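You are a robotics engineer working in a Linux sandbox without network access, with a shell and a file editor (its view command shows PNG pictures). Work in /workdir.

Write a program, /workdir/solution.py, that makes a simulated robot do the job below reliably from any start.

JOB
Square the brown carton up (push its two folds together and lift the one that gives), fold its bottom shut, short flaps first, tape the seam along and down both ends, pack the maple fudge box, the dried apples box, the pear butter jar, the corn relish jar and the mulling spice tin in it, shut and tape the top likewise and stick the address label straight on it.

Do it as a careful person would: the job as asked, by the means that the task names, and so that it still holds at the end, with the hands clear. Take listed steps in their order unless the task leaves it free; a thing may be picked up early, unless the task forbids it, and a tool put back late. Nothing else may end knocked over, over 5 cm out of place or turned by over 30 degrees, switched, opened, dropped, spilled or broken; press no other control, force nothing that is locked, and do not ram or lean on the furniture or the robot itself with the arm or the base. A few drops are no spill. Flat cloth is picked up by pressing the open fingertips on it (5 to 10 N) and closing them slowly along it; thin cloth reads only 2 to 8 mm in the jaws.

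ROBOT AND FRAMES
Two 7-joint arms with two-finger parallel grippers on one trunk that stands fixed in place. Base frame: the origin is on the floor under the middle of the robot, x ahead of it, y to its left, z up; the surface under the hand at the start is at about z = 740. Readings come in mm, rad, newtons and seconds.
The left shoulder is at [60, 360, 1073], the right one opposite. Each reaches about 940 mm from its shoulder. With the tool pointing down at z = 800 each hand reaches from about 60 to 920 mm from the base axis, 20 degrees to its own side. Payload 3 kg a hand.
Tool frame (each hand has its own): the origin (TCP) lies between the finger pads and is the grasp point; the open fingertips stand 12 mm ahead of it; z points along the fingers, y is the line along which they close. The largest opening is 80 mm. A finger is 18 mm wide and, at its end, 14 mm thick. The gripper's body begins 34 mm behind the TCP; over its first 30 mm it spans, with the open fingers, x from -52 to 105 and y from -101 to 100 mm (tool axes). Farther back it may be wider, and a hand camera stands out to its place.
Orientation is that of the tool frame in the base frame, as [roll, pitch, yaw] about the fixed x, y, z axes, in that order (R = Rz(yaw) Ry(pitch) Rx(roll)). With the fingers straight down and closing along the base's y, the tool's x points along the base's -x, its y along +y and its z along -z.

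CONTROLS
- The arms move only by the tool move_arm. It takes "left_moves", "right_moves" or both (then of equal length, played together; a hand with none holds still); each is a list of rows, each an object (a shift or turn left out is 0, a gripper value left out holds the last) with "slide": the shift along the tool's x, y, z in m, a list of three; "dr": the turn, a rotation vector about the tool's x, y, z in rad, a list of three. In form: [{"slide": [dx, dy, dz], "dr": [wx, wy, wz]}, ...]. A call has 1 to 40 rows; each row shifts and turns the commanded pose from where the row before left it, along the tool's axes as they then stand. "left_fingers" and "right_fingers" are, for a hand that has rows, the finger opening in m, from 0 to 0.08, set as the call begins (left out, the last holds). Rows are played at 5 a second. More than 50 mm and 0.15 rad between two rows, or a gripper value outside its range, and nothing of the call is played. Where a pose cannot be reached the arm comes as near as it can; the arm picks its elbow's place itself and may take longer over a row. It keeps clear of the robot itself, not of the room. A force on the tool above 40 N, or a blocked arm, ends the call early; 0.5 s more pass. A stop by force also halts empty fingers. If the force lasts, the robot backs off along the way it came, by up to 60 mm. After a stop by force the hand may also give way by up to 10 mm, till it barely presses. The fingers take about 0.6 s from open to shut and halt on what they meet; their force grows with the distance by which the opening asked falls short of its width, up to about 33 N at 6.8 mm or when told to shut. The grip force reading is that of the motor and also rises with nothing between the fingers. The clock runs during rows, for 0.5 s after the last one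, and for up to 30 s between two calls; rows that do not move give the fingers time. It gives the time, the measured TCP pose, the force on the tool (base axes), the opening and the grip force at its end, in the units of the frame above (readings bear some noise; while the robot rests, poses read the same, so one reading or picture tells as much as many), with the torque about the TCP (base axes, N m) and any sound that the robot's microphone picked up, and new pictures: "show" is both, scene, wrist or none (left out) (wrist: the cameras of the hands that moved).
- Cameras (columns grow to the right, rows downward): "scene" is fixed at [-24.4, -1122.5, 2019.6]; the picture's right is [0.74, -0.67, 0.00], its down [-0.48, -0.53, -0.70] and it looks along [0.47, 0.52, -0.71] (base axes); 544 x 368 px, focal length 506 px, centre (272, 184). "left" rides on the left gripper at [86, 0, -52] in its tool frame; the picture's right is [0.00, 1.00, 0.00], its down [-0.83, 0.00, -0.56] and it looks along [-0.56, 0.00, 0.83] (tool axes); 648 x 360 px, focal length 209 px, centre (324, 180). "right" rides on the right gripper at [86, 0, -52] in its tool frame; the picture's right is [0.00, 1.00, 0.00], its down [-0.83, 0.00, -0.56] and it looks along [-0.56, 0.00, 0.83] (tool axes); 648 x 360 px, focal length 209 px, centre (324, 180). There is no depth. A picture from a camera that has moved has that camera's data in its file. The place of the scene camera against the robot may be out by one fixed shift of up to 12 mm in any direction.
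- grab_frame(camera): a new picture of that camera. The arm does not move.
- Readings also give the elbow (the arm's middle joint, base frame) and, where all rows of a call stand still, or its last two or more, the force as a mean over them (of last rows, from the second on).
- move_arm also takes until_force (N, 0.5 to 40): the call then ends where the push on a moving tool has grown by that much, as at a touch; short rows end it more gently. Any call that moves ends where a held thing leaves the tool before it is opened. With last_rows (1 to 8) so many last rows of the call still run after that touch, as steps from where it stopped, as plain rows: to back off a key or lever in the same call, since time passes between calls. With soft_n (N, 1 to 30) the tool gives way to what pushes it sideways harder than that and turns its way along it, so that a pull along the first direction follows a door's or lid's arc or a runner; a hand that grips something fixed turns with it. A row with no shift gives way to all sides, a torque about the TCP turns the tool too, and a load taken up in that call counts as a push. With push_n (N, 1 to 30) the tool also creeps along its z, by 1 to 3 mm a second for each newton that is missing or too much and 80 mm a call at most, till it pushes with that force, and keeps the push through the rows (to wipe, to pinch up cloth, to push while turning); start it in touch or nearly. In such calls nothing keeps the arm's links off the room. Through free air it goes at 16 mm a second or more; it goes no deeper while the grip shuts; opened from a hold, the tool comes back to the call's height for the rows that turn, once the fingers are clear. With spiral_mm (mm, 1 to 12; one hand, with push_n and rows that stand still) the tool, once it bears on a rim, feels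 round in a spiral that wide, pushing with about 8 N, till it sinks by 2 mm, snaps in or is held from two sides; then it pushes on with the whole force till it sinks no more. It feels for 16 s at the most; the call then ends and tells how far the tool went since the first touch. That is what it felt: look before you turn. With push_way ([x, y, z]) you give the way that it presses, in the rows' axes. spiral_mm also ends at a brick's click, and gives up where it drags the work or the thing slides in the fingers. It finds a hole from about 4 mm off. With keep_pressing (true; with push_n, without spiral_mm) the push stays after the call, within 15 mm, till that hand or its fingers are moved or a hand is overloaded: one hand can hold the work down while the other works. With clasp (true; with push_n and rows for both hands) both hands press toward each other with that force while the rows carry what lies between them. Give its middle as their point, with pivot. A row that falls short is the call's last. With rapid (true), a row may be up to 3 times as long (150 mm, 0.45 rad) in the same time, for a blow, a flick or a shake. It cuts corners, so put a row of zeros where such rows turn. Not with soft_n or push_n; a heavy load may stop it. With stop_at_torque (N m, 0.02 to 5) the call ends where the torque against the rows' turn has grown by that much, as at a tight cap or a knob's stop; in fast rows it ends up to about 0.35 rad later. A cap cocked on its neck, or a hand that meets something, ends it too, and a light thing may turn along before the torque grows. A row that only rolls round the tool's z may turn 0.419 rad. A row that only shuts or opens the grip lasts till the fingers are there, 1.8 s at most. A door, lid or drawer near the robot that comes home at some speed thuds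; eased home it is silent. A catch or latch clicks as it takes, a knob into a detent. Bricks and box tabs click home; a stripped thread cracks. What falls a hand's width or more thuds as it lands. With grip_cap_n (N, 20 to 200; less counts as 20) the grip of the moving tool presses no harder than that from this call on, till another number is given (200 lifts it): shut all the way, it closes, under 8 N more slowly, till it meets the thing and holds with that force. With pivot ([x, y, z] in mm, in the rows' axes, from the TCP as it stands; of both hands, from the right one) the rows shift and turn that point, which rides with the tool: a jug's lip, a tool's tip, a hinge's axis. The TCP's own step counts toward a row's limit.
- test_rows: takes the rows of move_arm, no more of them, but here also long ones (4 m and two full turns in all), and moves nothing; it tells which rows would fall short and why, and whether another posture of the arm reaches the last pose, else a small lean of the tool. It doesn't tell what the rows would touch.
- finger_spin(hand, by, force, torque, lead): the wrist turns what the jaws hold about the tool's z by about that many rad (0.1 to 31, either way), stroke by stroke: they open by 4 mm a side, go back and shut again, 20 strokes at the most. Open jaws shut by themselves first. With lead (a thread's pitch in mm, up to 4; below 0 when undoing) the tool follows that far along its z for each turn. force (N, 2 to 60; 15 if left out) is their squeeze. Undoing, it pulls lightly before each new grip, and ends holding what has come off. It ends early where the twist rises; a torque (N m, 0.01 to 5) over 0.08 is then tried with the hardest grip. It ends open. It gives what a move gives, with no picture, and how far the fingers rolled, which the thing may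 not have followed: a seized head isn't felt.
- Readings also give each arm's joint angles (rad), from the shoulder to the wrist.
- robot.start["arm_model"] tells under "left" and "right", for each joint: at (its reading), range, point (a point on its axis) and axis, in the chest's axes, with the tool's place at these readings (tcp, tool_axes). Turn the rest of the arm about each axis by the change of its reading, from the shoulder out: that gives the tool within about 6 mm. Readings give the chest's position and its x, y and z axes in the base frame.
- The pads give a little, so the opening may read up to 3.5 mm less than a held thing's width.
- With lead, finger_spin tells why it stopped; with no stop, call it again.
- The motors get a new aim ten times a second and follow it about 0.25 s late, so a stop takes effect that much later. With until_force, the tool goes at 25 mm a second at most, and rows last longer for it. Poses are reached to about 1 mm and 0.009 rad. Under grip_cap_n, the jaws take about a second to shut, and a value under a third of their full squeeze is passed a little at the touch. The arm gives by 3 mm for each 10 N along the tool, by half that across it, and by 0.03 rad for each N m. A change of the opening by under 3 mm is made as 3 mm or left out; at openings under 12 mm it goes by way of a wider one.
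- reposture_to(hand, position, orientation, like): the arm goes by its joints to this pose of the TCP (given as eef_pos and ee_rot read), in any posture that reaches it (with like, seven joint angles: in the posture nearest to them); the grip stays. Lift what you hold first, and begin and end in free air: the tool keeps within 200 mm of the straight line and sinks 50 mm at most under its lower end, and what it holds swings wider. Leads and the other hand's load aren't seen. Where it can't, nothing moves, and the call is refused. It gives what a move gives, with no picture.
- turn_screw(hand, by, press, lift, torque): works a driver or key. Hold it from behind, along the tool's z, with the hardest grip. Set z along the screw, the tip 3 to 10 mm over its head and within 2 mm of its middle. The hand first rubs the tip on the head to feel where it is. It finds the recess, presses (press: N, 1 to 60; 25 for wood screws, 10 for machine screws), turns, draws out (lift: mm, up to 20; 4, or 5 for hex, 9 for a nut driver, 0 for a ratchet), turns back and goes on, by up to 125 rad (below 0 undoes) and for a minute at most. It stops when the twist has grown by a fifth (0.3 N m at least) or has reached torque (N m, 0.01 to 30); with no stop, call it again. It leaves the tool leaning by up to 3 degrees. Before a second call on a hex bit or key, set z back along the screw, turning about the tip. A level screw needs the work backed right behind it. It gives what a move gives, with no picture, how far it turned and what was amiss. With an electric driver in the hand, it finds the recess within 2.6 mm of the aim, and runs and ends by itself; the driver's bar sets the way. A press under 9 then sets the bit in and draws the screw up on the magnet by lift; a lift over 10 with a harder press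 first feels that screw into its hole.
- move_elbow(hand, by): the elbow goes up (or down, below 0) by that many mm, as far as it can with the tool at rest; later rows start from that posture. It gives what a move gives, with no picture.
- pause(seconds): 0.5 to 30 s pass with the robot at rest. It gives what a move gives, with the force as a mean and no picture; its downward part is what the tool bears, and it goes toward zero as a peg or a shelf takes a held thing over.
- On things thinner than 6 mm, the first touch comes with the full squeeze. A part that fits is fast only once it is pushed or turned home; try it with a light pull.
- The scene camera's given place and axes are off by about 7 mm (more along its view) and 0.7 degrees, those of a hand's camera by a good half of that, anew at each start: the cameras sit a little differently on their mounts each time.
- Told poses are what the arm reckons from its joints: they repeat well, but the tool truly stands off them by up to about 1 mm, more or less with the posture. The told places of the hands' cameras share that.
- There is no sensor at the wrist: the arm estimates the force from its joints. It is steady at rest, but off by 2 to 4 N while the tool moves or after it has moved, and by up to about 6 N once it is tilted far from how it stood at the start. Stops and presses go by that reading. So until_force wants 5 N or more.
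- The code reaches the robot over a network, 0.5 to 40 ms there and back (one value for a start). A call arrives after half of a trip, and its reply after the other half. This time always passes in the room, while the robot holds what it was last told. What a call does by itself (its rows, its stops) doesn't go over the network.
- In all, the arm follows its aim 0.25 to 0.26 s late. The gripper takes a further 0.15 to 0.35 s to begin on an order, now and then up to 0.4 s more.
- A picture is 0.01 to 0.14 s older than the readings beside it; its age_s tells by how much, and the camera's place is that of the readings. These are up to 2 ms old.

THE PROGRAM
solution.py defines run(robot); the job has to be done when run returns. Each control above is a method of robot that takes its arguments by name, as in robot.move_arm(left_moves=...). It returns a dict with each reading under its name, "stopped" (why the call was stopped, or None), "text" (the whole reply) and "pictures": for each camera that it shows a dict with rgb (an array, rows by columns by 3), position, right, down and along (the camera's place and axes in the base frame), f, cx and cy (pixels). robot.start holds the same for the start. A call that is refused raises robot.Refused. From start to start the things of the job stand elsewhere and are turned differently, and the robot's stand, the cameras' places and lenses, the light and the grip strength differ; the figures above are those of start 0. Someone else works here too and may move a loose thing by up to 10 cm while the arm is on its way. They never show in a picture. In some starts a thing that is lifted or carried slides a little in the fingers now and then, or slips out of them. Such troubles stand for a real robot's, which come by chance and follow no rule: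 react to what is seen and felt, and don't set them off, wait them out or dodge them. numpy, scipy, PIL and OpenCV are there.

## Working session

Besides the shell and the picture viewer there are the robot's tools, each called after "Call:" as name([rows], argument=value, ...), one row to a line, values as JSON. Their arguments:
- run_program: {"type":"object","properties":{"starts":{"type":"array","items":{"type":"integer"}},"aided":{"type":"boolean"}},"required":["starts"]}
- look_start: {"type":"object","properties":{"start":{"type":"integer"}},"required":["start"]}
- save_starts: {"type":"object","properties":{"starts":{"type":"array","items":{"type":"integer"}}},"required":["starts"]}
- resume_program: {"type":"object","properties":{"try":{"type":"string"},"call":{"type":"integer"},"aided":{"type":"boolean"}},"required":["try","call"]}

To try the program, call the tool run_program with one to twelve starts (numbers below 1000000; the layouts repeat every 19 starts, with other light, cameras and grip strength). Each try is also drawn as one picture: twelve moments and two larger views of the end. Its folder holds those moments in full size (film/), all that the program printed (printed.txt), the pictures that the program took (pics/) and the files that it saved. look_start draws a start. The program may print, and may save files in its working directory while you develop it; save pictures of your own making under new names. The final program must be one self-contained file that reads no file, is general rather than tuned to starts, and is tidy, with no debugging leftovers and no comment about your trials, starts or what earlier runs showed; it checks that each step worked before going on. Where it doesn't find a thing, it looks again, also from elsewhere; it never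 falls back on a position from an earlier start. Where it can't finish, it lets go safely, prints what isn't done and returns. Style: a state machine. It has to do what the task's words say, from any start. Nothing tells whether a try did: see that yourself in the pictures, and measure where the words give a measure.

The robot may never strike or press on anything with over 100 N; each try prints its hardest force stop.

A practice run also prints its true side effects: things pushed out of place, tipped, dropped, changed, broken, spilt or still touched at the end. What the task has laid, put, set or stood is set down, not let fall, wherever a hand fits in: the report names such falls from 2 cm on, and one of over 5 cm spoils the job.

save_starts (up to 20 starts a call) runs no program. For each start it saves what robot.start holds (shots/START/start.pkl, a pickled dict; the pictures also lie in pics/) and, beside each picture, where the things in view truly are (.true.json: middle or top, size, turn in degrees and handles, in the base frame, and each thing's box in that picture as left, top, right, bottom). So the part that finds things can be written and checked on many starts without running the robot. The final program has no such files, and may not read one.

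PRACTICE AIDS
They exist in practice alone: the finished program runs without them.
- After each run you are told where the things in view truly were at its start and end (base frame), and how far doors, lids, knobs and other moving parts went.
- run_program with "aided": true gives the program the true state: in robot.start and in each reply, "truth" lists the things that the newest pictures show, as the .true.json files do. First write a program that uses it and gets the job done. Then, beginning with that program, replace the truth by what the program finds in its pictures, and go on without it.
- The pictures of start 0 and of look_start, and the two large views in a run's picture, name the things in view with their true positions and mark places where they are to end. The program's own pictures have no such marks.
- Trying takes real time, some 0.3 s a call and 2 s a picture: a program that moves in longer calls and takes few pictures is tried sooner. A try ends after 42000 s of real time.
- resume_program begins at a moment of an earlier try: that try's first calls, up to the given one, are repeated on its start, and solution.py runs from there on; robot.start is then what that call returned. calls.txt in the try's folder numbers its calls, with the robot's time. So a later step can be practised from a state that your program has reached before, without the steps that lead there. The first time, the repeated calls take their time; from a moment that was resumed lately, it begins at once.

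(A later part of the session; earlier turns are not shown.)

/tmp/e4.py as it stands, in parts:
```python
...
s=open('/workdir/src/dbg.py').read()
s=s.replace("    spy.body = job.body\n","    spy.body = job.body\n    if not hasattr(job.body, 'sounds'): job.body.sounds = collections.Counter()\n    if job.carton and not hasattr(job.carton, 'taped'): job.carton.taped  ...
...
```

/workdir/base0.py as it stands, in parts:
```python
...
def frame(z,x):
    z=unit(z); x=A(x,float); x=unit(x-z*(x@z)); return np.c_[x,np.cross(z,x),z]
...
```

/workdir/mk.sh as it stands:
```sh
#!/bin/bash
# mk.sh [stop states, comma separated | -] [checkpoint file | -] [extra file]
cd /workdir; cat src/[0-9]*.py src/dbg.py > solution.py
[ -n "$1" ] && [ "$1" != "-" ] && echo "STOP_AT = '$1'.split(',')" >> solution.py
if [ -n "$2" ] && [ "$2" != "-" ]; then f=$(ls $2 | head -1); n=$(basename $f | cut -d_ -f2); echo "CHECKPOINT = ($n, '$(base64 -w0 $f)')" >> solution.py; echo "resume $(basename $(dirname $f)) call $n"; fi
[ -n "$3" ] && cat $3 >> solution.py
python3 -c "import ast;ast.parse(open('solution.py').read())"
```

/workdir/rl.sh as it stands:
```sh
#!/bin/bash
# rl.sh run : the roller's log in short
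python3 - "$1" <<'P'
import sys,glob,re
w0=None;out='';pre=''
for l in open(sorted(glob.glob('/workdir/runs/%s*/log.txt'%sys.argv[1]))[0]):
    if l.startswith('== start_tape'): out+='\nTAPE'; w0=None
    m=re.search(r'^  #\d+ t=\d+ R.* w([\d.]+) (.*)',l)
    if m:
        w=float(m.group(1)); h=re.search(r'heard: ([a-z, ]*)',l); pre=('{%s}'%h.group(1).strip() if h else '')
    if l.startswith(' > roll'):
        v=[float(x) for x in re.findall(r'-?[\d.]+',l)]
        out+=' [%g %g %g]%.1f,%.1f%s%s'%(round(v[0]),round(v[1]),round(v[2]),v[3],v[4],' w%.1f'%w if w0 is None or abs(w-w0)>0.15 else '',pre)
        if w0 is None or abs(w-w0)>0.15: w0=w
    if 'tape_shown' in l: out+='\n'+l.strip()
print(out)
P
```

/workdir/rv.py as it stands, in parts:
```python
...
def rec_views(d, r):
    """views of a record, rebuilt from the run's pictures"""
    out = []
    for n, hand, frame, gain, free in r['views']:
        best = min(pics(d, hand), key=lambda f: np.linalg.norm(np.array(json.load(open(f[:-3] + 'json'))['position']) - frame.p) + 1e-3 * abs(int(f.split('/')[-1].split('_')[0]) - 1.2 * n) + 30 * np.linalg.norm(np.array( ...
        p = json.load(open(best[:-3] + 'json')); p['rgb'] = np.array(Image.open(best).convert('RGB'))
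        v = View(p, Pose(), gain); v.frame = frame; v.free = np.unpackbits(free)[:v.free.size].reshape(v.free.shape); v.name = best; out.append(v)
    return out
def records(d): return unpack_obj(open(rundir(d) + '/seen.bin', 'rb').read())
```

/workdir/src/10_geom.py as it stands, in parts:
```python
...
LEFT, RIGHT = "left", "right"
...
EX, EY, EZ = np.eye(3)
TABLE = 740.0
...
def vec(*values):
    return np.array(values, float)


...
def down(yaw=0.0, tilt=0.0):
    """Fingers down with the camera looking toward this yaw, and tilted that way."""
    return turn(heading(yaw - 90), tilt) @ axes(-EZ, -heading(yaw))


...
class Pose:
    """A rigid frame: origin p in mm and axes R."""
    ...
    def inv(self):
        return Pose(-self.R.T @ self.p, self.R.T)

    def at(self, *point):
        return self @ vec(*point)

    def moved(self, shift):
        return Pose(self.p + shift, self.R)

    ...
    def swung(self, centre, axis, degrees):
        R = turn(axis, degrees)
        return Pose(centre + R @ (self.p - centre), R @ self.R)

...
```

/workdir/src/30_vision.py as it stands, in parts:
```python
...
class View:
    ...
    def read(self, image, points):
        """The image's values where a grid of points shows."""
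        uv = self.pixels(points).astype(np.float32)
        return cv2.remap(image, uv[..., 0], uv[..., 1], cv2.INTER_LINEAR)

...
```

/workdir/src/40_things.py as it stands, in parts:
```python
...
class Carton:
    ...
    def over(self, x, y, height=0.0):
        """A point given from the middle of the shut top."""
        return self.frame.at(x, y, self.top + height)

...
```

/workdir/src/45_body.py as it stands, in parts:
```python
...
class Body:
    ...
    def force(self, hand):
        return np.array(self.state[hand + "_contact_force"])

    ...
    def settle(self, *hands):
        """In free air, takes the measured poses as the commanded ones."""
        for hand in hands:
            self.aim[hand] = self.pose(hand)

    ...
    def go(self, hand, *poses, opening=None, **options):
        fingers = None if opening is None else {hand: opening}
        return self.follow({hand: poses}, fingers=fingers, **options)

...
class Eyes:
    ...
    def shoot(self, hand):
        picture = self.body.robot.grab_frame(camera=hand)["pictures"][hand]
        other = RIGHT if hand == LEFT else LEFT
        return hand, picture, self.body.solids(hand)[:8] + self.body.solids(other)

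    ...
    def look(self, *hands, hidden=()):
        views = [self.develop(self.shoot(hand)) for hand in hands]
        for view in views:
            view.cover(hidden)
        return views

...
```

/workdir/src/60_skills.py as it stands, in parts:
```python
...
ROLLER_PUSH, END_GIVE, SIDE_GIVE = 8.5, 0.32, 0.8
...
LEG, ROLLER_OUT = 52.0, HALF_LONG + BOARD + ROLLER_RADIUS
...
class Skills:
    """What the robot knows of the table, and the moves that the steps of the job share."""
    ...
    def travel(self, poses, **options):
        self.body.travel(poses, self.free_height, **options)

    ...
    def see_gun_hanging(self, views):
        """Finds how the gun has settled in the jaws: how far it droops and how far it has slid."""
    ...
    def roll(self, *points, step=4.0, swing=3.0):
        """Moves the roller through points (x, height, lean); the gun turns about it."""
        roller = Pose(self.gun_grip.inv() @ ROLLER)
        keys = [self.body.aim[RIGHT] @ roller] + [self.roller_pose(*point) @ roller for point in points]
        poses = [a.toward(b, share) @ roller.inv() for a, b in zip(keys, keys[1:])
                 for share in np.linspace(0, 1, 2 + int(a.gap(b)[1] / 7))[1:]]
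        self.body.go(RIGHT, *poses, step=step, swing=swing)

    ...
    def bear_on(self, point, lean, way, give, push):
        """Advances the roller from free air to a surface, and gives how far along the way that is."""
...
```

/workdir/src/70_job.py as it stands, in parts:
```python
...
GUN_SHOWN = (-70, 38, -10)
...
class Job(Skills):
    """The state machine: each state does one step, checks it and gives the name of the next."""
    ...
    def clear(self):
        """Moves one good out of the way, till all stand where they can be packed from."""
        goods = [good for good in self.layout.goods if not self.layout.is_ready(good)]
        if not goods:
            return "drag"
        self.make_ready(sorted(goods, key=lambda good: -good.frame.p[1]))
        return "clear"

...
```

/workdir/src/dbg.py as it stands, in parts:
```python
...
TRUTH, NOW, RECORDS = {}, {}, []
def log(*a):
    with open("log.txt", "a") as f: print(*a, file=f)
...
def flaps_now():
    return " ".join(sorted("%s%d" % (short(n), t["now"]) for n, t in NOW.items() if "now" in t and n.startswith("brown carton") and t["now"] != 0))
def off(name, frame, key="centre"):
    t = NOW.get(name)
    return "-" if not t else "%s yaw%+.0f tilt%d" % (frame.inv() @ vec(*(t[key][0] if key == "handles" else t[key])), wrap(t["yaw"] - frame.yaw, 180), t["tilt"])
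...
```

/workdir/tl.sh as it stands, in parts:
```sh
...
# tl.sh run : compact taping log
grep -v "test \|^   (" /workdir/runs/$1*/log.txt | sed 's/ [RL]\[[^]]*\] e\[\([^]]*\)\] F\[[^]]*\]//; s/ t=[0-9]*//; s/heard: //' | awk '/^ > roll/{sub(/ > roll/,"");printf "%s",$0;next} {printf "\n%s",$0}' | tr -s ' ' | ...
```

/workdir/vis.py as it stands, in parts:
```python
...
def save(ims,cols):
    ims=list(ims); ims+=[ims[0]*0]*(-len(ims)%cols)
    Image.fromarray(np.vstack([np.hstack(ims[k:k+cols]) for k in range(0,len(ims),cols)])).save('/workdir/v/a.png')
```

View /workdir/runs/100_start43/film.png

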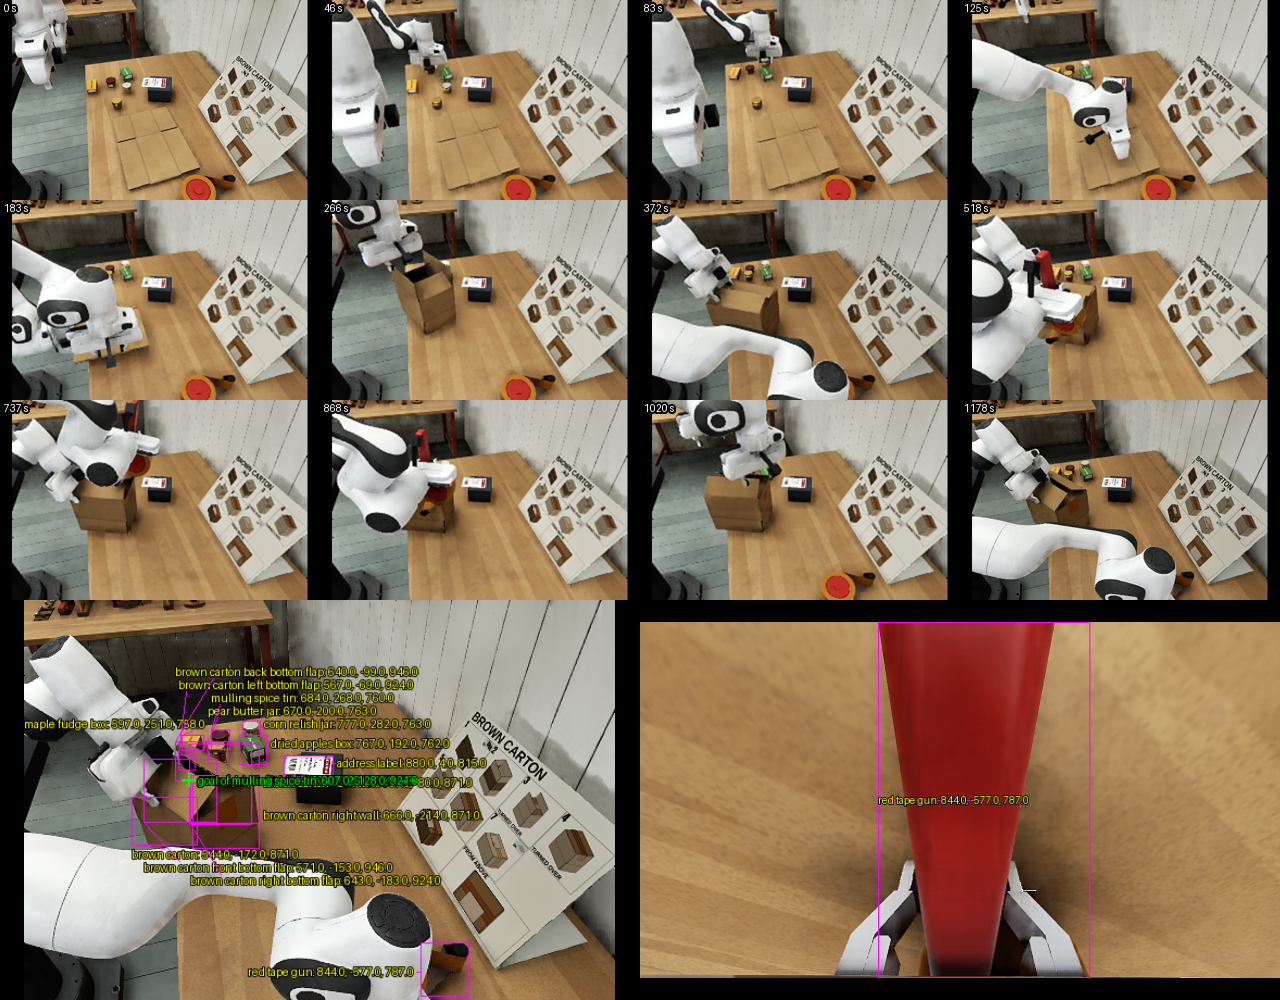

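```bash
cd /workdir && sed -n '312,322p;478,488p;672,682p;862,872p;975,1003p' runs/100_start43/log.txt | sed 's/ t=[0-9]*//; s/  */ /g; s/\[ /[/g; s/ \]/]/g' | cut -c1-170; grep -n "heard" runs/100_start43/log.txt | sed 's/ e\[.*heard/ heard/' | cut -c1-90; ls runs/100_start43/film
```

```text
== recover #229 [42 28 1 106 -26 18 38] [-16 52 13 69 89 66 108]
 #230 R[896 -314 1030] e[-1.1 2.7 -0.8] F[0.3 0.7 -3.8] w22.1 
 #231 R[626 -350 1101] e[-0.3 1.7 2.5] F[0.4 0. -2.2] w22.0 heard: snap
 #232 R[639 -562 786] e[-5.5 6. -1.2] F[0.3 1. -2.2] w22.0 
 #233 R[805 -615 768] e[-6.1 4.6 -3.8] F[-1.7 -0.5 -2.5] w22.0 
 #234 R[812 -620 753] e[0.2 0.2 1.1] F[-2.1 1.3 2.9] w22.0 
 #235 R[811 -620 754] e[-0.1 0.2 1.4] F[0.3 -0.4 2.1] w50.1 
 #236 R[812 -620 835] e[0.9 -0.4 0.3] F[1.6 -0.4 1.] w50.1 
 #237 R[810 -622 1041] e[0.7 -1. -67.2] F[-0.3 -1.3 1.] w50.1 right hand out of reach, approached as far as the arm can: row 12 (row 12: the arm is stretched; short by 10
 #238 repose R[540 -480 1060] e[-270.3 142. 19.1] F[1.8 -0.2 -1.1] w50.1 
 (70 s)
== recover #320 [42 28 1 106 -26 17 38] [-16 50 13 71 90 66 108]
 #321 R[890 -311 1032] e[-1.8 4. -3.1] F[-2.5 0.6 -2.7] w22.4 
 #322 R[626 -349 1093] e[-0.5 2.6 0.4] F[-1.8 1.5 -3.1] w22.0 
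 #323 R[647 -565 787] e[-4. 4.2 -0.3] F[0.4 -0.2 -2.6] w22.0 
 #324 R[813 -612 769] e[-4. 4.1 -3.] F[-1.5 -0.3 -4.2] w22.0 
 #325 R[817 -616 753] e[-0.1 0.2 0.9] F[1.5 -0.9 -2.1] w22.0 
 #326 R[817 -616 753] e[-0.1 0.3 0.9] F[0.3 0.4 3.3] w49.9 
 #327 R[817 -616 835] e[0.3 0.1 -0.2] F[-1.6 -0.1 -1.1] w50.1 
 #328 R[815 -617 1033] e[-0.6 0.2 -74.5] F[0.8 -0.9 -0.1] w50.1 right hand out of reach, approached as far as the arm can: row 12 (row 12: the arm is stretched; short by 
 #329 repose R[540 -480 1061] e[-275.1 137.1 27.2] F[0. -0.4 1.6] w50.1 
 #330 L[556 -145 1102] e[0.8 0.8 -5.5] F[0.8 -0.2 -2.4] w80.0 
== recover #441 [43 28 0 108 -30 19 46] [-10 56 15 62 86 64 108]
 #442 R[905 -219 1040] e[-0.9 1.1 -0.2] F[-1.3 1. -3.2] w22.0 
 #443 R[648 -292 1102] e[-0.6 1. 1.6] F[-2.2 0.9 -1.9] w22.0 
 #444 R[639 -566 788] e[-4.6 1.9 0.8] F[0.7 -0.8 -2.8] w22.0 
 #445 R[805 -619 772] e[-5.3 1.7 -0.4] F[-0.4 -0.3 -3.2] w22.0 
 #446 R[810 -621 753] e[-0.1 -0.5 0.9] F[1. -0.2 1.] w22.0 
 #447 R[810 -621 753] e[0.1 -0.5 1.] F[-0.2 0.6 2.1] w49.8 
 #448 R[810 -621 834] e[-0.3 -0.3 -0.5] F[0.2 -0.4 0.9] w50.1 
 #449 R[809 -622 1044] e[0.1 -0.8 -64.] F[1.6 0.3 -0.2] w50.1 right hand out of reach, approached as far as the arm can: row 12 (row 12: the arm is stretched; short by 8.
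 #450 repose R[540 -480 1060] e[-268.8 142.3 16.3] F[0.4 -0.2 0.2] w50.1 
 (72 s)
== recover #545 [43 28 0 108 -30 19 46] [-10 52 16 67 86 63 103]
 #546 R[893 -210 1042] e[-0.4 0.4 -0.6] F[-1.3 1.9 -1.4] w22.0 
 #547 R[649 -294 1085] e[0.5 -1. -0.7] F[-1.6 1.5 -1.5] w22.0 
 #548 R[657 -570 786] e[-0.2 0.4 -1.3] F[0.1 -1.2 -3.2] w22.0 
 #549 R[822 -613 771] e[-0.5 -0.4 -1.2] F[-0.3 0.5 -2.9] w22.0 
 #550 R[824 -613 753] e[0.9 0.1 1.1] F[-1.8 0.1 -0.9] w22.0 
 #551 R[824 -613 753] e[0.9 0.1 1.1] F[-1.2 0.4 3.] w50.1 
 #552 R[823 -612 835] e[0.5 0.8 0.2] F[1.3 -1.2 0.5] w50.1 
 #553 R[820 -614 1026] e[0. 0.2 -82.] F[-0.6 -0.3 0.] w50.1 right hand out of reach, approached as far as the arm can: row 11 (row 11: the arm is stretched; short by 7.0 
 #554 repose R[540 -480 1060] e[-280.7 134. 34.5] F[0.5 -0.9 -0.4] w50.1 
 #555 L[550 -136 1106] e[1.6 1.5 -1.5] F[0.9 -1.8 -2.1] w80.0 
 #628 R[907 -208 1034] e[2. -2.5 1.] F[4.1 -1.8 -1.9] w22.4 
 > roll [-105.5 0.3 -48.] push 4.9 0.4
 #629 R[820 -171 1125] e[1.1 -1.1 0.9] F[0.8 1. -2.9] w22.0 
 #630 R[805 -165 1131] e[0.1 -1.5 1.5] F[2.7 -0.7 -4.9] w22.0 
 > roll [-97 17 -10] push 3.2 -2.6
 #631 R[806 -164 1126] e[0.6 0.1 0.2] F[2.2 0.7 -3.1] w22.1 
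 > roll [-97. 13. -10.] push -1.0 1.8
 #632 R[805 -164 1123] e[0.2 -0.4 0.2] F[1.6 -1.5 -2.6] w22.1 
 > roll [-97. 10. -10.] push -0.7 2.3
 #633 R[806 -164 1122] e[0.5 -0.2 2.] F[3.4 -0.9 1.2] w22.1 
 > roll [-97. 7. -10.] push 0.7 6.1
 #634 R[802 -162 1121] e[1. -0.2 2.4] F[4.4 -0.3 0.3] w22.0 
 > roll [-92. 6.2 -10.] push 1.4 5.2
 #635 R[793 -159 1123] e[1.5 -1.4 5.1] F[7.5 -3.4 6.1] w22.4 
 > roll [-82. 5.4 -10.] push 5.5 11.0
 #636 R[774 -151 1128] e[2.8 -1.5 8.9] F[10.2 -0.7 9.8] w24.1 
 > roll [-60. 6. -10.] push 6.9 14.7
 (99 s)
== recover #636 [40 28 4 106 -31 19 43] [-14 26 22 99 103 63 56]
 #637 R[772 -150 1131] e[-1.8 1.1 -8.7] F[4.6 -0.5 -4.4] w24.1 
 #638 R[659 -292 1094] e[-4.9 0.2 -4.8] F[1.6 -1.4 -3.2] w22.0 
 #639 R[624 -561 780] e[-19.5 6.7 -6.8] F[0. 1.1 -1.7] w22.0 heard: snap
 #640 R[790 -613 756] e[-20.6 7.4 -16.2] F[0.8 -1.7 -3.2] w22.0 
 #641 R[807 -618 761] e[-4.4 1.8 8.8] F[1. -1. -4.5] w22.0 right hand out of reach, approached as far as the arm can: row 8 (row 8: the arm is stretched; short by 5.0 mm 
 (42 s)
== recover #641 [40 29 4 106 -31 20 43] [-19 80 1 31 -5 70 -48]
 #642 R[810 -620 773] e[-1.4 0.6 1.1] F[1.1 1.1 -2.8] w22.0 
 #643 R[810 -620 767] e[-1.4 0. 14.7] F[-0.4 0.1 -4.3] w22.0 right hand out of reach, approached as far as the arm can: row 3 (row 3: the arm is stretched; short by 4.0 m
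 (6 s)
215:  #182 t=408 R[ 893 -311  966] heard: rip
227:  #188 t=414 R[ 887 -309  984] heard: rip
314:  #231 t=464 R[ 626 -350 1101] heard: snap
939:  #610 t=1110 R[ 915 -210  981] heard: rip
949:  #615 t=1114 R[ 913 -210 1006] heard: rip
961:  #621 t=1120 R[ 909 -208 1021] heard: rip
965:  #623 t=1122 R[ 912 -208 1029] heard: rip
996:  #639 t=1156 R[ 624 -561  780] heard: snap
00_0s.png
01_46s.png
02_83s.png
03_125s.png
04_183s.png
05_266s.png
06_372s.png
07_518s.png
08_737s.png
09_868s.png
10_1020s.png
11_1178s.png
```

```bash
cd /workdir && grep "see_carton" runs/100_start43/log.txt | sed -n '7,14p' | sed 's/  */ /g; s/\[ /[/g; s/ \]/]/g' | cut -c1-160; cat > /tmp/h2.py <<'EOF'
_climb = Skills.climb
_roll2 = Skills.roll
def roll2(s, *p, **k):
    r = _roll2(s, *p, **k)
    if getattr(s, "probing", False):
        s.eyes.shoot(LEFT); s.eyes.shoot(RIGHT)
        g, c = NOW.get("red tape gun"), NOW.get("brown carton")
        G = s.held_gun
        log(" >>", "carton", off("brown carton", s.carton.frame), "gun", g and (G.inv() @ vec(*g["handles"][0]), G.inv() @ vec(*g["centre"]), g["yaw"], g["tilt"]), flaps_now(), "T", s.carton.frame.R.T @ np.array(s.body.state["right_torque"]) * 10)
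    return r
Skills.roll = roll2
def climb(s, lean, width):
    s.probing = True
    r = _climb(s, lean, width); log(" >> climb", r)
    b = s.body
    b.go(LEFT, b.aim[LEFT].moved(EZ * 60))
    c = s.carton
    for p, yaw, tilt in (((-150, -150, 230), 90, 35), ((-190, -130, 170), 60, 45)):
        b.travel({LEFT: Pose(c.frame.at(*p), down(c.frame.yaw + yaw, tilt))}, TABLE + 300, fingers={LEFT: 80})
        s.eyes.shoot(LEFT)
    raise ValueError("end")
Skills.climb = climb
EOF
./mk.sh - 'runs/100_start43/ck_171_start_tape.bin' /tmp/h2.py
```

```text
 >#138 see_carton [636.1 -175.5] 148.9 sk89 [85 90 90 90] true [2.7 77. 131.] yaw+1 tilt90 fb87 ft0 kb90 kw92 lb89 lw87 rb89 sc0.54 2.0s
 >#343 see_carton [618.3 -162.1] 154.8 sk89 [51 -11 52 34] true [1.8 76.9 131.] yaw+0 tilt90 fb51 kb52 kw92 lb88 lw87 rb88 rw87 sc0.51 2.7s
 >#346 see_carton [618.4 -161.7] 155.5 sk89 [51 -11 52 34] true [2.6 77.3 131.] yaw-0 tilt90 fb51 kb52 kt1 kw92 lb88 lw87 rb88 rw87 sc0.47 2.0s
 >#356 see_carton [637.6 -117.1] 155.5 sk89 [63 90 67 90] true [0.7 77.1 131.] yaw-1 tilt90 fb63 ft-1 kb63 kw92 lb90 lw87 rb89 sc0.55 2.2s
 >#568 see_carton [621.7 -102.8] 158.3 sk89 [49 -12 52 40] true [2.3 77.5 131.] yaw+1 tilt90 fb49 kb52 kw92 lb88 lw87 rb88 rw87 sc0.51 2.6s
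 >#571 see_carton [620.6 -102.] 158.7 sk89 [49 -12 52 40] true [1.5 77.8 131.] yaw+0 tilt90 fb49 kb52 kt1 kw92 lb88 lw87 rb88 rw87 sc0.46 2.1s
 >#583 see_carton [648.2 -116.2] 157.1 sk89 [63 90 67 90] true [2.2 77.7 131.] yaw-1 tilt90 fb63 ft6 kb62 kw92 lb91 lw87 rb89 sc0.54 2.1s
resume 100_start43 call 171
```

Call:
resume_program(try="100_start43", call=171, aided=true)

```text
start 43: the program ran to its end; ended at 1020 s after 410 calls; force stops 1, the hardest at 40 N; side effects: none; picture: runs/101_start43/film.png
truly, at the start (base frame, mm): brown carton middle [785.0, -216.0, 742.0], turned -87.0 degrees; maple fudge box middle [577.0, 129.0, 758.0], turned 86.0 degrees; brown carton inside top [736.0, -219.0, 818.0], turned -87.0 degrees; dried apples box middle [767.0, 192.0, 762.0], turned 100.0 degrees; pear butter jar middle [686.0, -45.0, 763.0], turned -136.0 degrees; corn relish jar middle [750.0, 60.0, 763.0], turned -175.0 degrees; mulling spice tin middle [676.0, 140.0, 760.0], turned 108.0 degrees; address label middle [880.0, 4.0, 815.0], turned -110.0 degrees; brown carton left bottom flap middle [694.0, -191.0, 748.0], turned to 0.0 degrees (shut 90.0, open 0.0); brown carton front bottom flap middle [692.0, -221.0, 742.0], turned to 0.0 degrees (shut 90.0, open 0.0); brown carton back bottom flap middle [700.0, -371.0, 751.0], turned to 0.0 degrees (shut 90.0, open 0.0); brown carton right bottom flap middle [706.0, -401.0, 744.0], turned to -0.0 degrees (shut 90.0, open 0.0); brown carton left wall middle [784.0, -186.0, 748.0], turned to 2.0 degrees (shut 90.0, open 0.0)
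truly, at the end (base frame, mm): brown carton middle [628.0, -180.0, 871.0], turned -14.0 degrees; maple fudge box middle [597.0, 251.0, 758.0], turned 73.0 degrees; brown carton inside top [647.0, -106.0, 921.0], turned -14.0 degrees; dried apples box middle [767.0, 192.0, 762.0], turned 100.0 degrees; corn relish jar middle [777.0, 282.0, 763.0], turned 118.0 degrees; mulling spice tin middle [684.0, 268.0, 760.0], turned 41.0 degrees; address label middle [880.0, 4.0, 815.0], turned -110.0 degrees; brown carton front bottom flap middle [635.0, -154.0, 954.0], turned to 45.6 degrees (shut 90.0, open 0.0); brown carton left bottom flap middle [582.0, -91.0, 925.0], turned to 87.9 degrees (shut 90.0, open 0.0); brown carton right bottom flap middle [716.0, -122.0, 924.0], turned to 88.2 degrees (shut 90.0, open 0.0); brown carton front top flap middle [629.0, -179.0, 778.0], turned to 1.4 degrees (shut 90.0, open 0.0); brown carton back bottom flap middle [662.0, -61.0, 950.0], turned to 52.3 degrees (shut 90.0, open 0.0); brown carton back wall middle [669.0, -32.0, 871.0], turned to 91.5 degrees (shut 90.0, open 0.0); brown carton left wall middle [545.0, -80.0, 871.0], turned to 88.5 degrees (shut 90.0, open 0.0); red tape gun middle [853.0, -572.0, 769.0], turned 33.0 degrees; brown carton right wall middle [752.0, -132.0, 871.0], turned to 88.5 degrees (shut 90.0, open 0.0)
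truly, parts that move: brown carton left bottom flap turns from 90 (shut) to 0 (open) degrees: 0 at the start, 0 to 111.8 on the way, 87.9 at the end; brown carton front bottom flap turns from 90 (shut) to 0 (open) degrees: 0 at the start, -3.6 to 88.5 on the way, 45.6 at the end; brown carton back bottom flap turns from 90 (shut) to 0 (open) degrees: 0 at the start, -0.6 to 90 on the way, 52.3 at the end; brown carton right bottom flap turns from 90 (shut) to 0 (open) degrees: -0 at the start, -0 to 115.3 on the way, 88.2 at the end; brown carton left wall turns from 90 (shut) to 0 (open) degrees: 2 at the start, 2 to 90.6 on the way, 88.5 at the end; brown carton back wall turns from 90 (shut) to 0 (open) degrees: 178 at the start, 45.2 to 178 on the way, 91.5 at the end; brown carton right wall turns from 90 (shut) to 0 (open) degrees: 2 at the start, 2 to 134.8 on the way, 88.5 at the end; brown carton back top flap turns from 90 (shut) to 0 (open) degrees: 0 at the start, 0 to 1.2 on the way, 0.6 at the end
start tape: a move was cut short: out of reach
start tape: the roller does not meet the carton
start tape: a move was cut short: out of reach
start tape: the roller does not meet the carton
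start tape: a move was cut short: out of reach
start tape: a move was cut short: out of reach
Not done: tape the bottom; pack the goods; fold the top shut; tape the top; stick the label on
ended #581 t=1020
```

```bash
cd /workdir && grep -v "^ > roll" runs/101_start43/log.txt | sed 's/ t=[0-9]*//; s/  */ /g; s/\[ /[/g; s/ \]/]/g; s/array//g; s/R\[[^]]*\] e\[[^]]*\]//; s/ [a-z][bt]-*[0-9]*//g' | cut -c1-150 | tail -38; ls runs/101_start43/pics | tail -4
```

```text
 #552  F[-1.5 0.1 4.3] w31.9 
 #553  F[-4.9 2.3 5.8] w22.0 g35 
 #554  F[0.2 0.1 -3.6] w22.0 
 (26 s)
== hang_gun #554 [35 29 9 106 -35 20 44] [-19 74 1 41 0 61 -51]
 #555  F[1.4 -1. -4.3] w22.0 
 #556  F[-1.8 0. -2.] w22.0 
 #557  F[-1.2 -1.8 -1.3] w22.0 
 #558  F[-2. 0.6 -2.8] w22.0 
 (33 s)
==art_tape #558 [35 29 9 106 -34 20 44] [-18 15 15 107 88 79 57]
 #559  F[-2. -0.8 -3.] w22.0 
 >> carton [1.1 79.3 131.] yaw+1 tilt90 gun (([-0.3, -0.3, 24.3]), ([92.9, 17.6, 33.1]), -167.0, 85) kw92 lw87 T [1. -1.2 0.9]
 >#562 hanging (([11., 0.]), np.float64(0.8941176533699036)) true [-0.3 -0.3 24.3] [92.9 17.6 33.1] in fit [89.2 17.6 41.9] 0.6s
 #563 test right hand would fall short: row 1, 2 (row 1: joint 7s end (1 is the sh
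 #564 test right hand would fall short: row 1, 2 (row 1: joint 7s end (1 is the sh
 #565 test right hand would fall short: row 1, 2 (row 1: joint 7s end (1 is the sh
 #566 test right hand would fall short: row 1, 2 (row 1: joint 7s end (1 is the sh
 #567 test right hand would fall short: row 1, 2 (row 1: the arm isretched; short by 54.
 #568 test right hand would fall short: row 1, 2 (row 1: the arm isretched; short by 43.
 #569 test right hand would fall short: row 1, 2 (row 1: the arm isretched; short by 32.
 #570  F[-2.5 1.2 -3.4] w22.0 right hand out of reach, approached as far as the arm can: row 11 (row 11: the arm isretched; short by 10.0 mm and 0.035
 (15 s)
== give_up #570 [35 29 9 106 -35 20 44] [0 70 12 24 68 77 114]
 #571  F[-3.1 2.2 -3.6] w22.0 right hand out of reach, approached as far as the arm can: row 1 (row 1: joint 7s end (1 is the shoulder); short by 4.0 
 #572  F[-0.8 0.9 -2.] w22.0 
 #573  F[-1.3 1.2 -2.9] w22.0 
 #574  F[-0.2 -0.5 -3.6] w22.0 
 #575  F[0. 1.2 2.4] w22.0 
 #576  F[1.4 -1.6 1.] w50.1 
 #577  F[1.4 0.5 0.3] w50.1 
 #578  F[0.8 -0.9 0.6] w50.1 
 #579 repose  F[-0.7 -1.1 1.8] w50.1 
 #580 L[554 -140 1107] e[1. 1.4 -1.2] F[1.2 -0.8 -3.6] w80.0 
 #581 repose L[520 330 1060] e[-33.4 472.3 -48.] F[1.2 -2.2 -0.3] w80.0 
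 (56 s)
== report #581 [2 -14 1 135 0 58 3] [-7 -8 -6 129 0 58 -13]
 (0 s)
615_right.json
615_right.png
616_left.json
616_left.png
```

```bash
cd /workdir; grep -v "^ > roll" runs/101_start43/log.txt | sed 's/ t=[0-9]*//; s/  */ /g; s/\[ /[/g; s/ \]/]/g; s/array//g; s/R\[[^]]*\] e\[[^]]*\]//; s/ [a-z][bt]-*[0-9][0-9]*//g' | awk '/== recover/{exit} {print}' | cut -c1-140 | tail -34
```

```text
== start_tape #171 [42 28 1 106 -26 17 38] [-22 0 11 127 99 72 52]
 #172  F[-2.6 0.8 -2.7] w22.0 
 >#173 hanging (([1.5, -1.]), np.float64(0.8019891821819803)) true [-0. 0.6 28.8] [93.4 18. 29.] in fit [94.1 18. 30.2] 0.6s
 #174 test right hand would fall short: row 1, 2 (row 1: joint 7 at its end (1 is at the sh
 #175 test every row is in reach
 #176  F[-0.9 0.8 -3.] w22.0 
 #177  F[-2.1 -0.5 -2.9] w22.0 
 #178  F[-1.5 0.8 -1.8] w22.0 
 #179  F[-0.3 -0.3 -3.3] w22.0 
 #180  F[-1.1 0.4 -2.5] w22.0 
 #181  F[-2.6 -1. -1.5] w22.0 
 #182  F[-0.3 1.2 -2.8] w22.0 
 #183  F[2.9 -0.9 -3.7] w22.0 heard: rip
 #184  F[-1.7 0.7 -1.5] w22.0 
 >> carton [2.7 77. 131.] yaw+1 tilt90 gun (([0.5, 0.7, 27.3]), ([94.3, 17.3, 30.]), 151.0, 89) kw92 lw87 T [4. 1. -0.2]
 #187  F[5. -0.9 -2.7] w22.0 
 >> carton [2.3 75.6 131.] yaw+2 tilt90 gun (([0.4, 0.3, 27.4]), ([94.4, 17.8, 29.6]), 151.0, 89) kw92 lw87 T [2.7 5.5 -1.5]
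 #190  F[3.3 -2.2 -4.4] w22.0 
 >> carton [2.3 75.6 131.] yaw+2 tilt90 gun (([1.3, 0. , 27.7]), ([94.3, 17. , 30.5]), 151.0, 89) kw92 lw87 T [1.3 4.5 -2.7]
 #193  F[2.6 -1.4 -5.] w22.0 
 >> carton [2.3 75.6 131.] yaw+2 tilt90 gun (([1.1, 0.4, 28.2]), ([94.5, 17.1, 30.1]), 151.0, 89) kw92 lw87 T [0.7 5.7 -1.3]
 #196  F[2.5 -1.5 -3.4] w22.0 heard: rip
 >> carton [2.3 75.6 131.] yaw+2 tilt90 gun (([0.5, 0.2, 27.2]), ([94.1, 18.3, 29.8]), 151.0, 89) kw92 lw87 T [4.5 6.6 -1.8]
 #199  F[3.1 -1.8 -2.8] w22.0 
 >> carton [2.3 75.6 131.] yaw+2 tilt90 gun (([0.9, 0.9, 27.3]), ([93.8, 18.4, 29.9]), 151.0, 89) kw92 lw87 T [3.8 5.8 -0.4]
 #202  F[2.5 -1.7 -2.1] w22.0 heard: rip
 >> carton [2.3 75.6 131.] yaw+2 tilt90 gun (([1.3, 0.2, 28.]), ([94.2, 17.5, 30.9]), 151.0, 89) kw92 lw87 T [2.7 5. -2.3]
 #205  F[2.8 -1.1 -4.4] w22.0 
 >> carton [2.3 75.6 131.] yaw+2 tilt90 gun (([0.6, 0.4, 27.4]), ([93.5, 17.9, 30.]), 151.0, 89) kw92 lw87 T [1.1 4.6 0.8]
 >> climb True
 #208 L[569 -150 1002] e[-0.6 -1.1 8.1] F[0.7 -1.4 -3.5] w80.0 
 #209 L[754 -133 1049] e[-88.4 -8.1 79.1] F[-0.5 0.7 -3.3] w80.0 left hand out of reach, approached as far as the arm can: row 11 (row 11: t
 (71 s)
```

```bash
cd /workdir && grep -n "see_carton" runs/100_start43/log.txt | sed -n '8p;11p' | cut -c1-40; ls runs/100_start43/pics | grep png | tr '\n' ' ' | cut -c1-1200; sed -n '338,346p' runs/100_start43/calls.txt | cut -c1-120
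```

```text
494: >#343 see_carton [ 618.3 -162.1] 15
878: >#568 see_carton [ 621.7 -102.8] 15
000_left.png 000_right.png 000_scene.png 002_left.png 003_right.png 006_left.png 007_right.png 010_left.png 011_right.png 017_left.png 028_left.png 031_left.png 042_left.png 045_left.png 057_left.png 059_left.png 071_left.png 076_right.png 078_right.png 086_right.png 088_left.png 089_right.png 099_left.png 100_right.png 104_left.png 105_right.png 115_right.png 127_left.png 128_right.png 131_left.png 132_right.png 138_left.png 139_right.png 144_left.png 145_right.png 153_left.png 154_right.png 156_left.png 157_right.png 170_left.png 171_right.png 175_right.png 177_right.png 186_right.png 188_right.png 196_right.png 198_right.png 210_left.png 281_right.png 283_right.png 294_left.png 378_left.png 379_right.png 381_left.png 382_right.png 384_left.png 385_right.png 388_left.png 389_right.png 391_left.png 392_right.png 401_left.png 402_right.png 407_right.png 409_right.png 419_left.png 502_right.png 504_right.png 515_left.png 611_left.png 612_right.png 614_left.png 615_right.png 617_left.png 618_right.png 621_left.png 622_right.png 624_left.png 625_right.png 636_left.png 637_right.png 641_right.png 643_right.png 654_left.png 
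338 643.5 s move_arm
339 643.5 s grab_frame
340 643.5 s grab_frame
341 663.0 s move_arm
342 663.1 s grab_frame
343 663.1 s grab_frame
344 669.3 s move_arm
345 669.3 s grab_frame
346 669.4 s grab_frame
```

```bash
cd /workdir && python3 -c "
from PIL import Image
n=['389_right','388_left','622_right','385_right']
im=Image.new('RGB',(1296,720))
for i,k in enumerate(n): im.paste(Image.open('runs/100_start43/pics/%s.png'%k),((i%2)*648,(i//2)*360))
im.save('v/a.png')"
```

```text
(no output)
```

View /workdir/v/a.png

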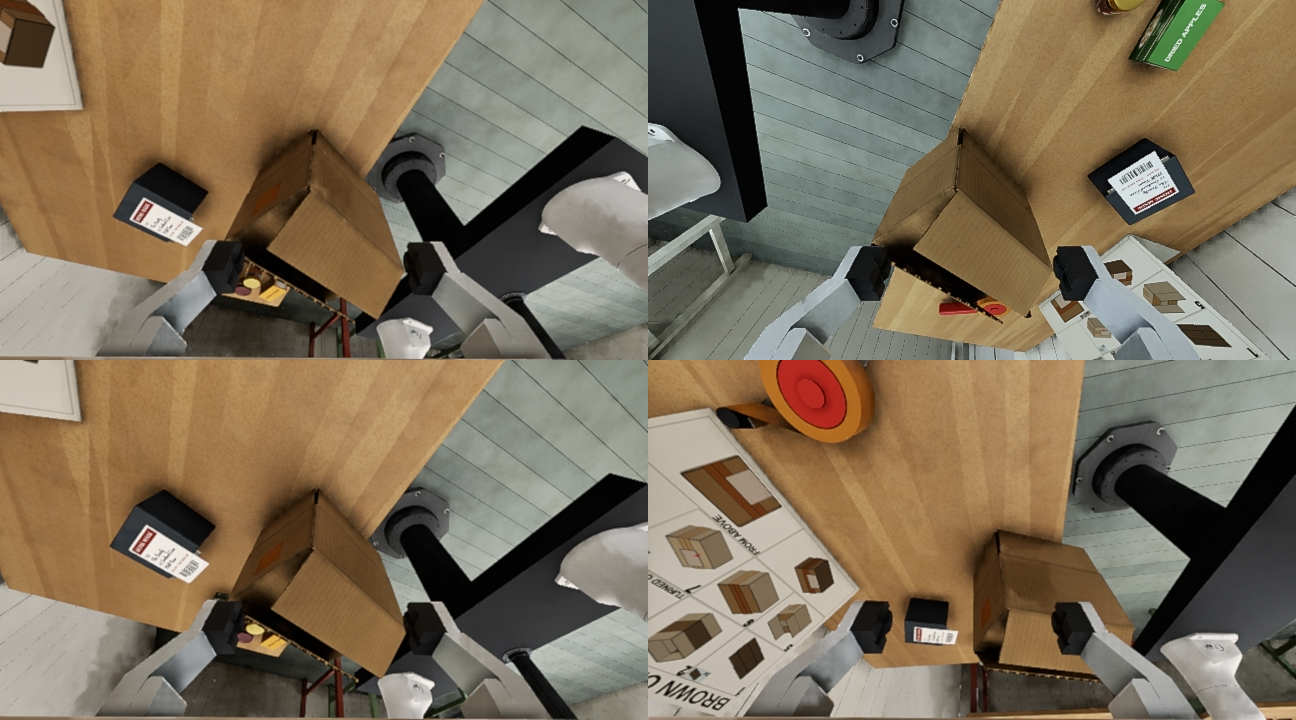

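```bash
cd /workdir && ./rl.sh 100_start43 | grep -v '^$' | tail -3 | cut -c1-700; cat rv.py | head -30; cat > /tmp/w.py <<'EOF'
import sys; sys.path.insert(0,'/workdir')
exec(open('/workdir/rv.py').read())
R=records('100_start43')
rs=[r for r in R if r['kind']=='see_carton']
ims=[]
for r in (rs[7],rs[8],rs[10],rs[11]):
    c=r['after']; vs=rec_views('100_start43',r)
    ys,hs=np.arange(-90,90,0.5),np.arange(10,-120,-0.5)
    g=np.array([[c.over(-108.5,y,h) for y in ys] for h in hs])
    ims.append(np.clip(vs[1].read(vs[1].rgb,g)*1.6,0,255).astype(np.uint8))
from PIL import Image
im=np.hstack(ims)
for h in range(0,-120,-20): im[int((10-h)*2),::8]=255
Image.fromarray(im).save('v/a.png')
EOF
python3 /tmp/w.py
```

```text
TAPE [-70 38 -10]-1.0,1.6 w22.0 [-138 -52 -48]-2.0,1.2 [-134 -52 -48]-0.5,-1.9 [-130 -52 -48]-0.0,2.1 [-127 -52 -48]1.7,2.3 [-124 -52 -48]-0.3,0.7 [-121 -52 -48]0.2,0.3 [-118 -52 -48]2.3,1.2 [-115 -52 -48]3.9,1.1 [-120 -52 -48]-1.1,1.7 [-112 -52 -48]5.4,1.7 [-112 -44 -48]3.8,0.7 [-109 -46 -48]5.4,0.4 [-112 -36 -48]1.9,1.4 [-109 -38 -48]6.4,1.9 [-112 -28 -48]-1.5,-0.3 [-109 -30 -48]5.1,1.5 [-112 -20 -48]-0.1,0.1 [-109 -22 -48]5.2,1.2 [-112 -12 -48]-0.4,0.6 [-109 -14 -48]4.6,2.8 [-112 -4 -48]-0.1,0.7 [-109 -6 -48]6.6,2.0 [-120 -52 -48]-0.8,0.3 [-112 -52 -48]-0.0,1.3 [-109 -54 -48]3.8,1.9 [-106 -54 -48]5.5,2.0 [-112 -44 -48]0.5,2.4 [-109 -46 -48]0.8,2.6 [-106 -46 -48]5.4,3.0 [-112 -36 -48]0.3,1
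TAPE [-70 38 -10]-1.1,5.0 w22.0 [-138 -52 -44]-0.8,1.7 [-134 -52 -44]-0.5,1.1 [-130 -52 -44]1.2,0.0 [-127 -52 -44]0.3,1.7 [-124 -52 -44]0.6,-0.9 [-121 -52 -44]1.0,-0.9 [-118 -52 -44]-0.0,0.1 [-115 -52 -44]-0.2,2.1 [-112 -52 -44]-0.1,0.6 [-109 -52 -44]-0.7,1.1 [-106 -52 -44]3.7,1.4 [-120 -52 -44]-1.6,2.0 [-112 -52 -44]2.8,1.7 [-109 -54 -44]4.0,1.4 [-106 -54 -44]5.0,-0.1 [-112 -44 -44]-1.0,0.3 [-109 -46 -44]-0.3,-0.3 [-106 -46 -44]2.8,0.6 [-112 -36 -44]-1.5,1.5 [-109 -38 -44]-0.2,-0.1 [-106 -38 -44]3.4,-0.4 [-112 -28 -44]-1.6,0.0 [-109 -30 -44]1.0,-0.5 [-106 -30 -44]4.3,-0.2 [-112 -20 -44]-0.6,-1.4 [-109 -22 -44]-0.8,0.3 [-106 -22 -44]2.5,-0.1 [-112 -12 -44]0.0,0.9 [-109 -14 -44]-1.8,0.6 [-106
TAPE [-70 38 -10]-0.6,7.7 w22.0 [-138 -52 -48]-1.0,1.4 [-134 -52 -48]1.0,0.7 [-130 -52 -48]-1.7,-0.8 [-127 -52 -48]-2.8,0.6 [-124 -52 -48]-1.4,1.0 [-121 -52 -48]-2.1,0.2 [-118 -52 -48]0.7,0.0 [-115 -52 -48]4.4,-0.6{rip} [-120 -52 -48]-0.1,-0.5 [-112 -52 -48]5.2,-1.1 [-112 -44 -48]5.5,-0.8 [-112 -36 -48]4.7,-1.6 w22.2 [-112 -28 -48]3.4,-1.7{rip} [-109 -30 -48]6.0,-0.9 w22.4 [-112 -20 -48]-0.1,-1.1 [-109 -22 -48]4.1,0.9 [-106 -22 -48]4.3,-0.4 [-112 -12 -48]-2.0,-0.6 [-109 -14 -48]1.6,1.1{rip} [-106 -14 -48]7.0,1.4 [-112 -4 -48]-1.5,-1.1{rip} [-109 -6 -48]2.6,0.1 [-106 -6 -48]5.9,0.7 [-112 2 -48]-2.1,-0.7 [-109 0 -48]0.1,0.0 [-106 0 -48]4.9,0.4 [-97 17 -10]3.2,-2.6 w22.0 [-97 13 -10]-1.0,1.8 [-
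# helpers to replay pictures of a run offline
import glob, json, sys
from PIL import Image
for f in sorted(glob.glob('/workdir/src/[0-9]*.py')) + ['/workdir/src/dbg.py']: exec(compile(open(f).read(), f, 'exec'))
exec(open('/workdir/vis.py').read().split("def draw(")[1].join(["def draw(", ""]))
CAM = Pose((86, 0, -52), axes((-0.56, 0, 0.83), (0, 1, 0)))
def rundir(r): return sorted(glob.glob('/workdir/runs/%s*' % r))[0]
def ck(r, which='*'): return unpack_obj(open(sorted(glob.glob(rundir(r) + '/ck_%s*.bin' % which), key=lambda f: int(f.split('ck_')[1].split('_')[0]))[-1], 'rb').read())
def pics(r, cam='*'): return sorted(glob.glob(rundir(r) + '/pics/*_%s.png' % cam), key=lambda f: (int(f.split('/')[-1].split('_')[0]), f))
def load(f, job=None, opening=80):
    p = json.load(open(f[:-3] + 'json')); p['rgb'] = np.array(Image.open(f).convert('RGB')); hand = f.split('_')[-1][:-4]
    raw = View(p); tool = raw.frame @ CAM.inv()
    v = View(p, job.eyes.mount[hand], job.eyes.gain[hand]) if job else raw
    v.cover(hand_solids(opening, tool)[:8]); v.tool = tool; v.name = f.split('/')[-1][:-4]
    return v
def rec_views(d, r):
    """views of a record, rebuilt from the run's pictures"""
    out = []
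    for n, hand, frame, gain, free in r['views']:
        best = min(pics(d, hand), key=lambda f: np.linalg.norm(np.array(json.load(open(f[:-3] + 'json'))['position']) - frame.p) + 1e-3 * abs(int(f.split('/')[-1].split('_')[0]) - 1.2 * n) + 30 * np.linalg.norm(np.array(json.load(open(f[:-3] + 'json'))['along']) - frame.R[:, 2]))
        p = json.load(open(best[:-3] + 'json')); p['rgb'] = np.array(Image.open(best).convert('RGB'))
        v = View(p, Pose(), gain); v.frame = frame; v.free = np.unpackbits(free)[:v.free.size].reshape(v.free.shape); v.name = best; out.append(v)
    return out
def records(d): return unpack_obj(open(rundir(d) + '/seen.bin', 'rb').read())
```

View /workdir/v/a.png

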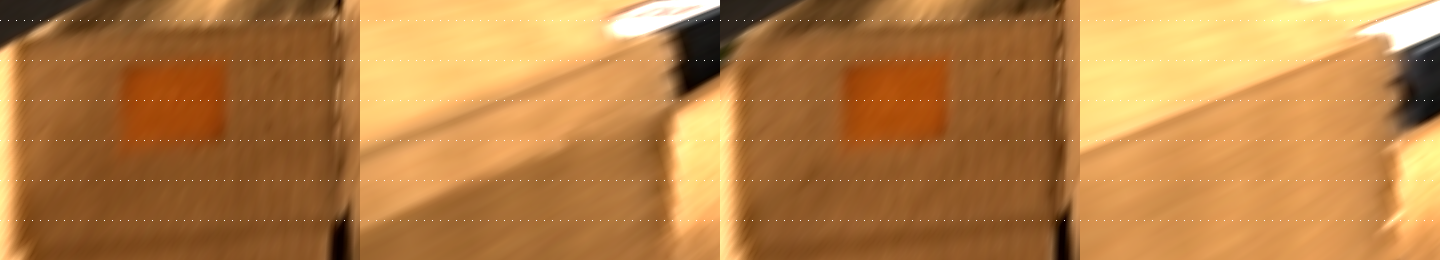

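```bash
cd /workdir && cat > /tmp/h2.py <<'EOF'
def probe(s):
    b, c = s.body, s.carton
    s.roll(GUN_SHOWN, step=20)
    s.see_gun_hanging(s.eyes.look(LEFT))
    base = c.frame
    s.roll((-138, 20, -52), (-138, -LEG, -52), step=15)
    for name, yaw, lean, h, y in (("asis", 0, -52, -52, 0), ("yaw+4", 4, -52, -52, 0), ("yaw+8", 8, -52, -52, 0), ("yaw-4", -4, -52, -52, 0), ("yaw-8", -8, -48, -52, 0), ("lean", 0, -42, -52, 0), ("low", 0, -50, -85, 0), ("side", 0, -50, -52, 45)):
        c.frame = base.swung(base.at(-108, 0, 0), EZ, yaw).moved(base.R[:, 1] * y)
        b.sounds.clear()
        try:
            s.roll((-128, h, lean), step=10)
            b.settle(RIGHT); t0 = np.array(b.state["right_torque"])
            touch = s.bear_on((-122, h), lean, (1, 0), SIDE_GIVE, 3.5)
            s.roll((touch + 4, h + 6, lean), step=2)
            s.eyes.shoot(LEFT); s.eyes.shoot(RIGHT)
            g = NOW.get("red tape gun")
            log(" >>", name, "touch %.1f" % touch, dict(b.sounds), off("brown carton", base), g and (g["yaw"], g["tilt"]), flaps_now(), "F", base.R.T @ (b.force(RIGHT) - s.idle), "T", base.R.T @ (np.array(b.state["right_torque"]) - t0) * 10)
            s.roll((-128, h, lean), step=5)
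        except Trouble as t:
            log(" >>", name, t)
        if b.sounds["rip"]: break
    return None
Job.start_tape = probe
EOF
./mk.sh - 'runs/100_start43/ck_250_start_tape.bin' /tmp/h2.py
```

```text
resume 100_start43 call 250
```

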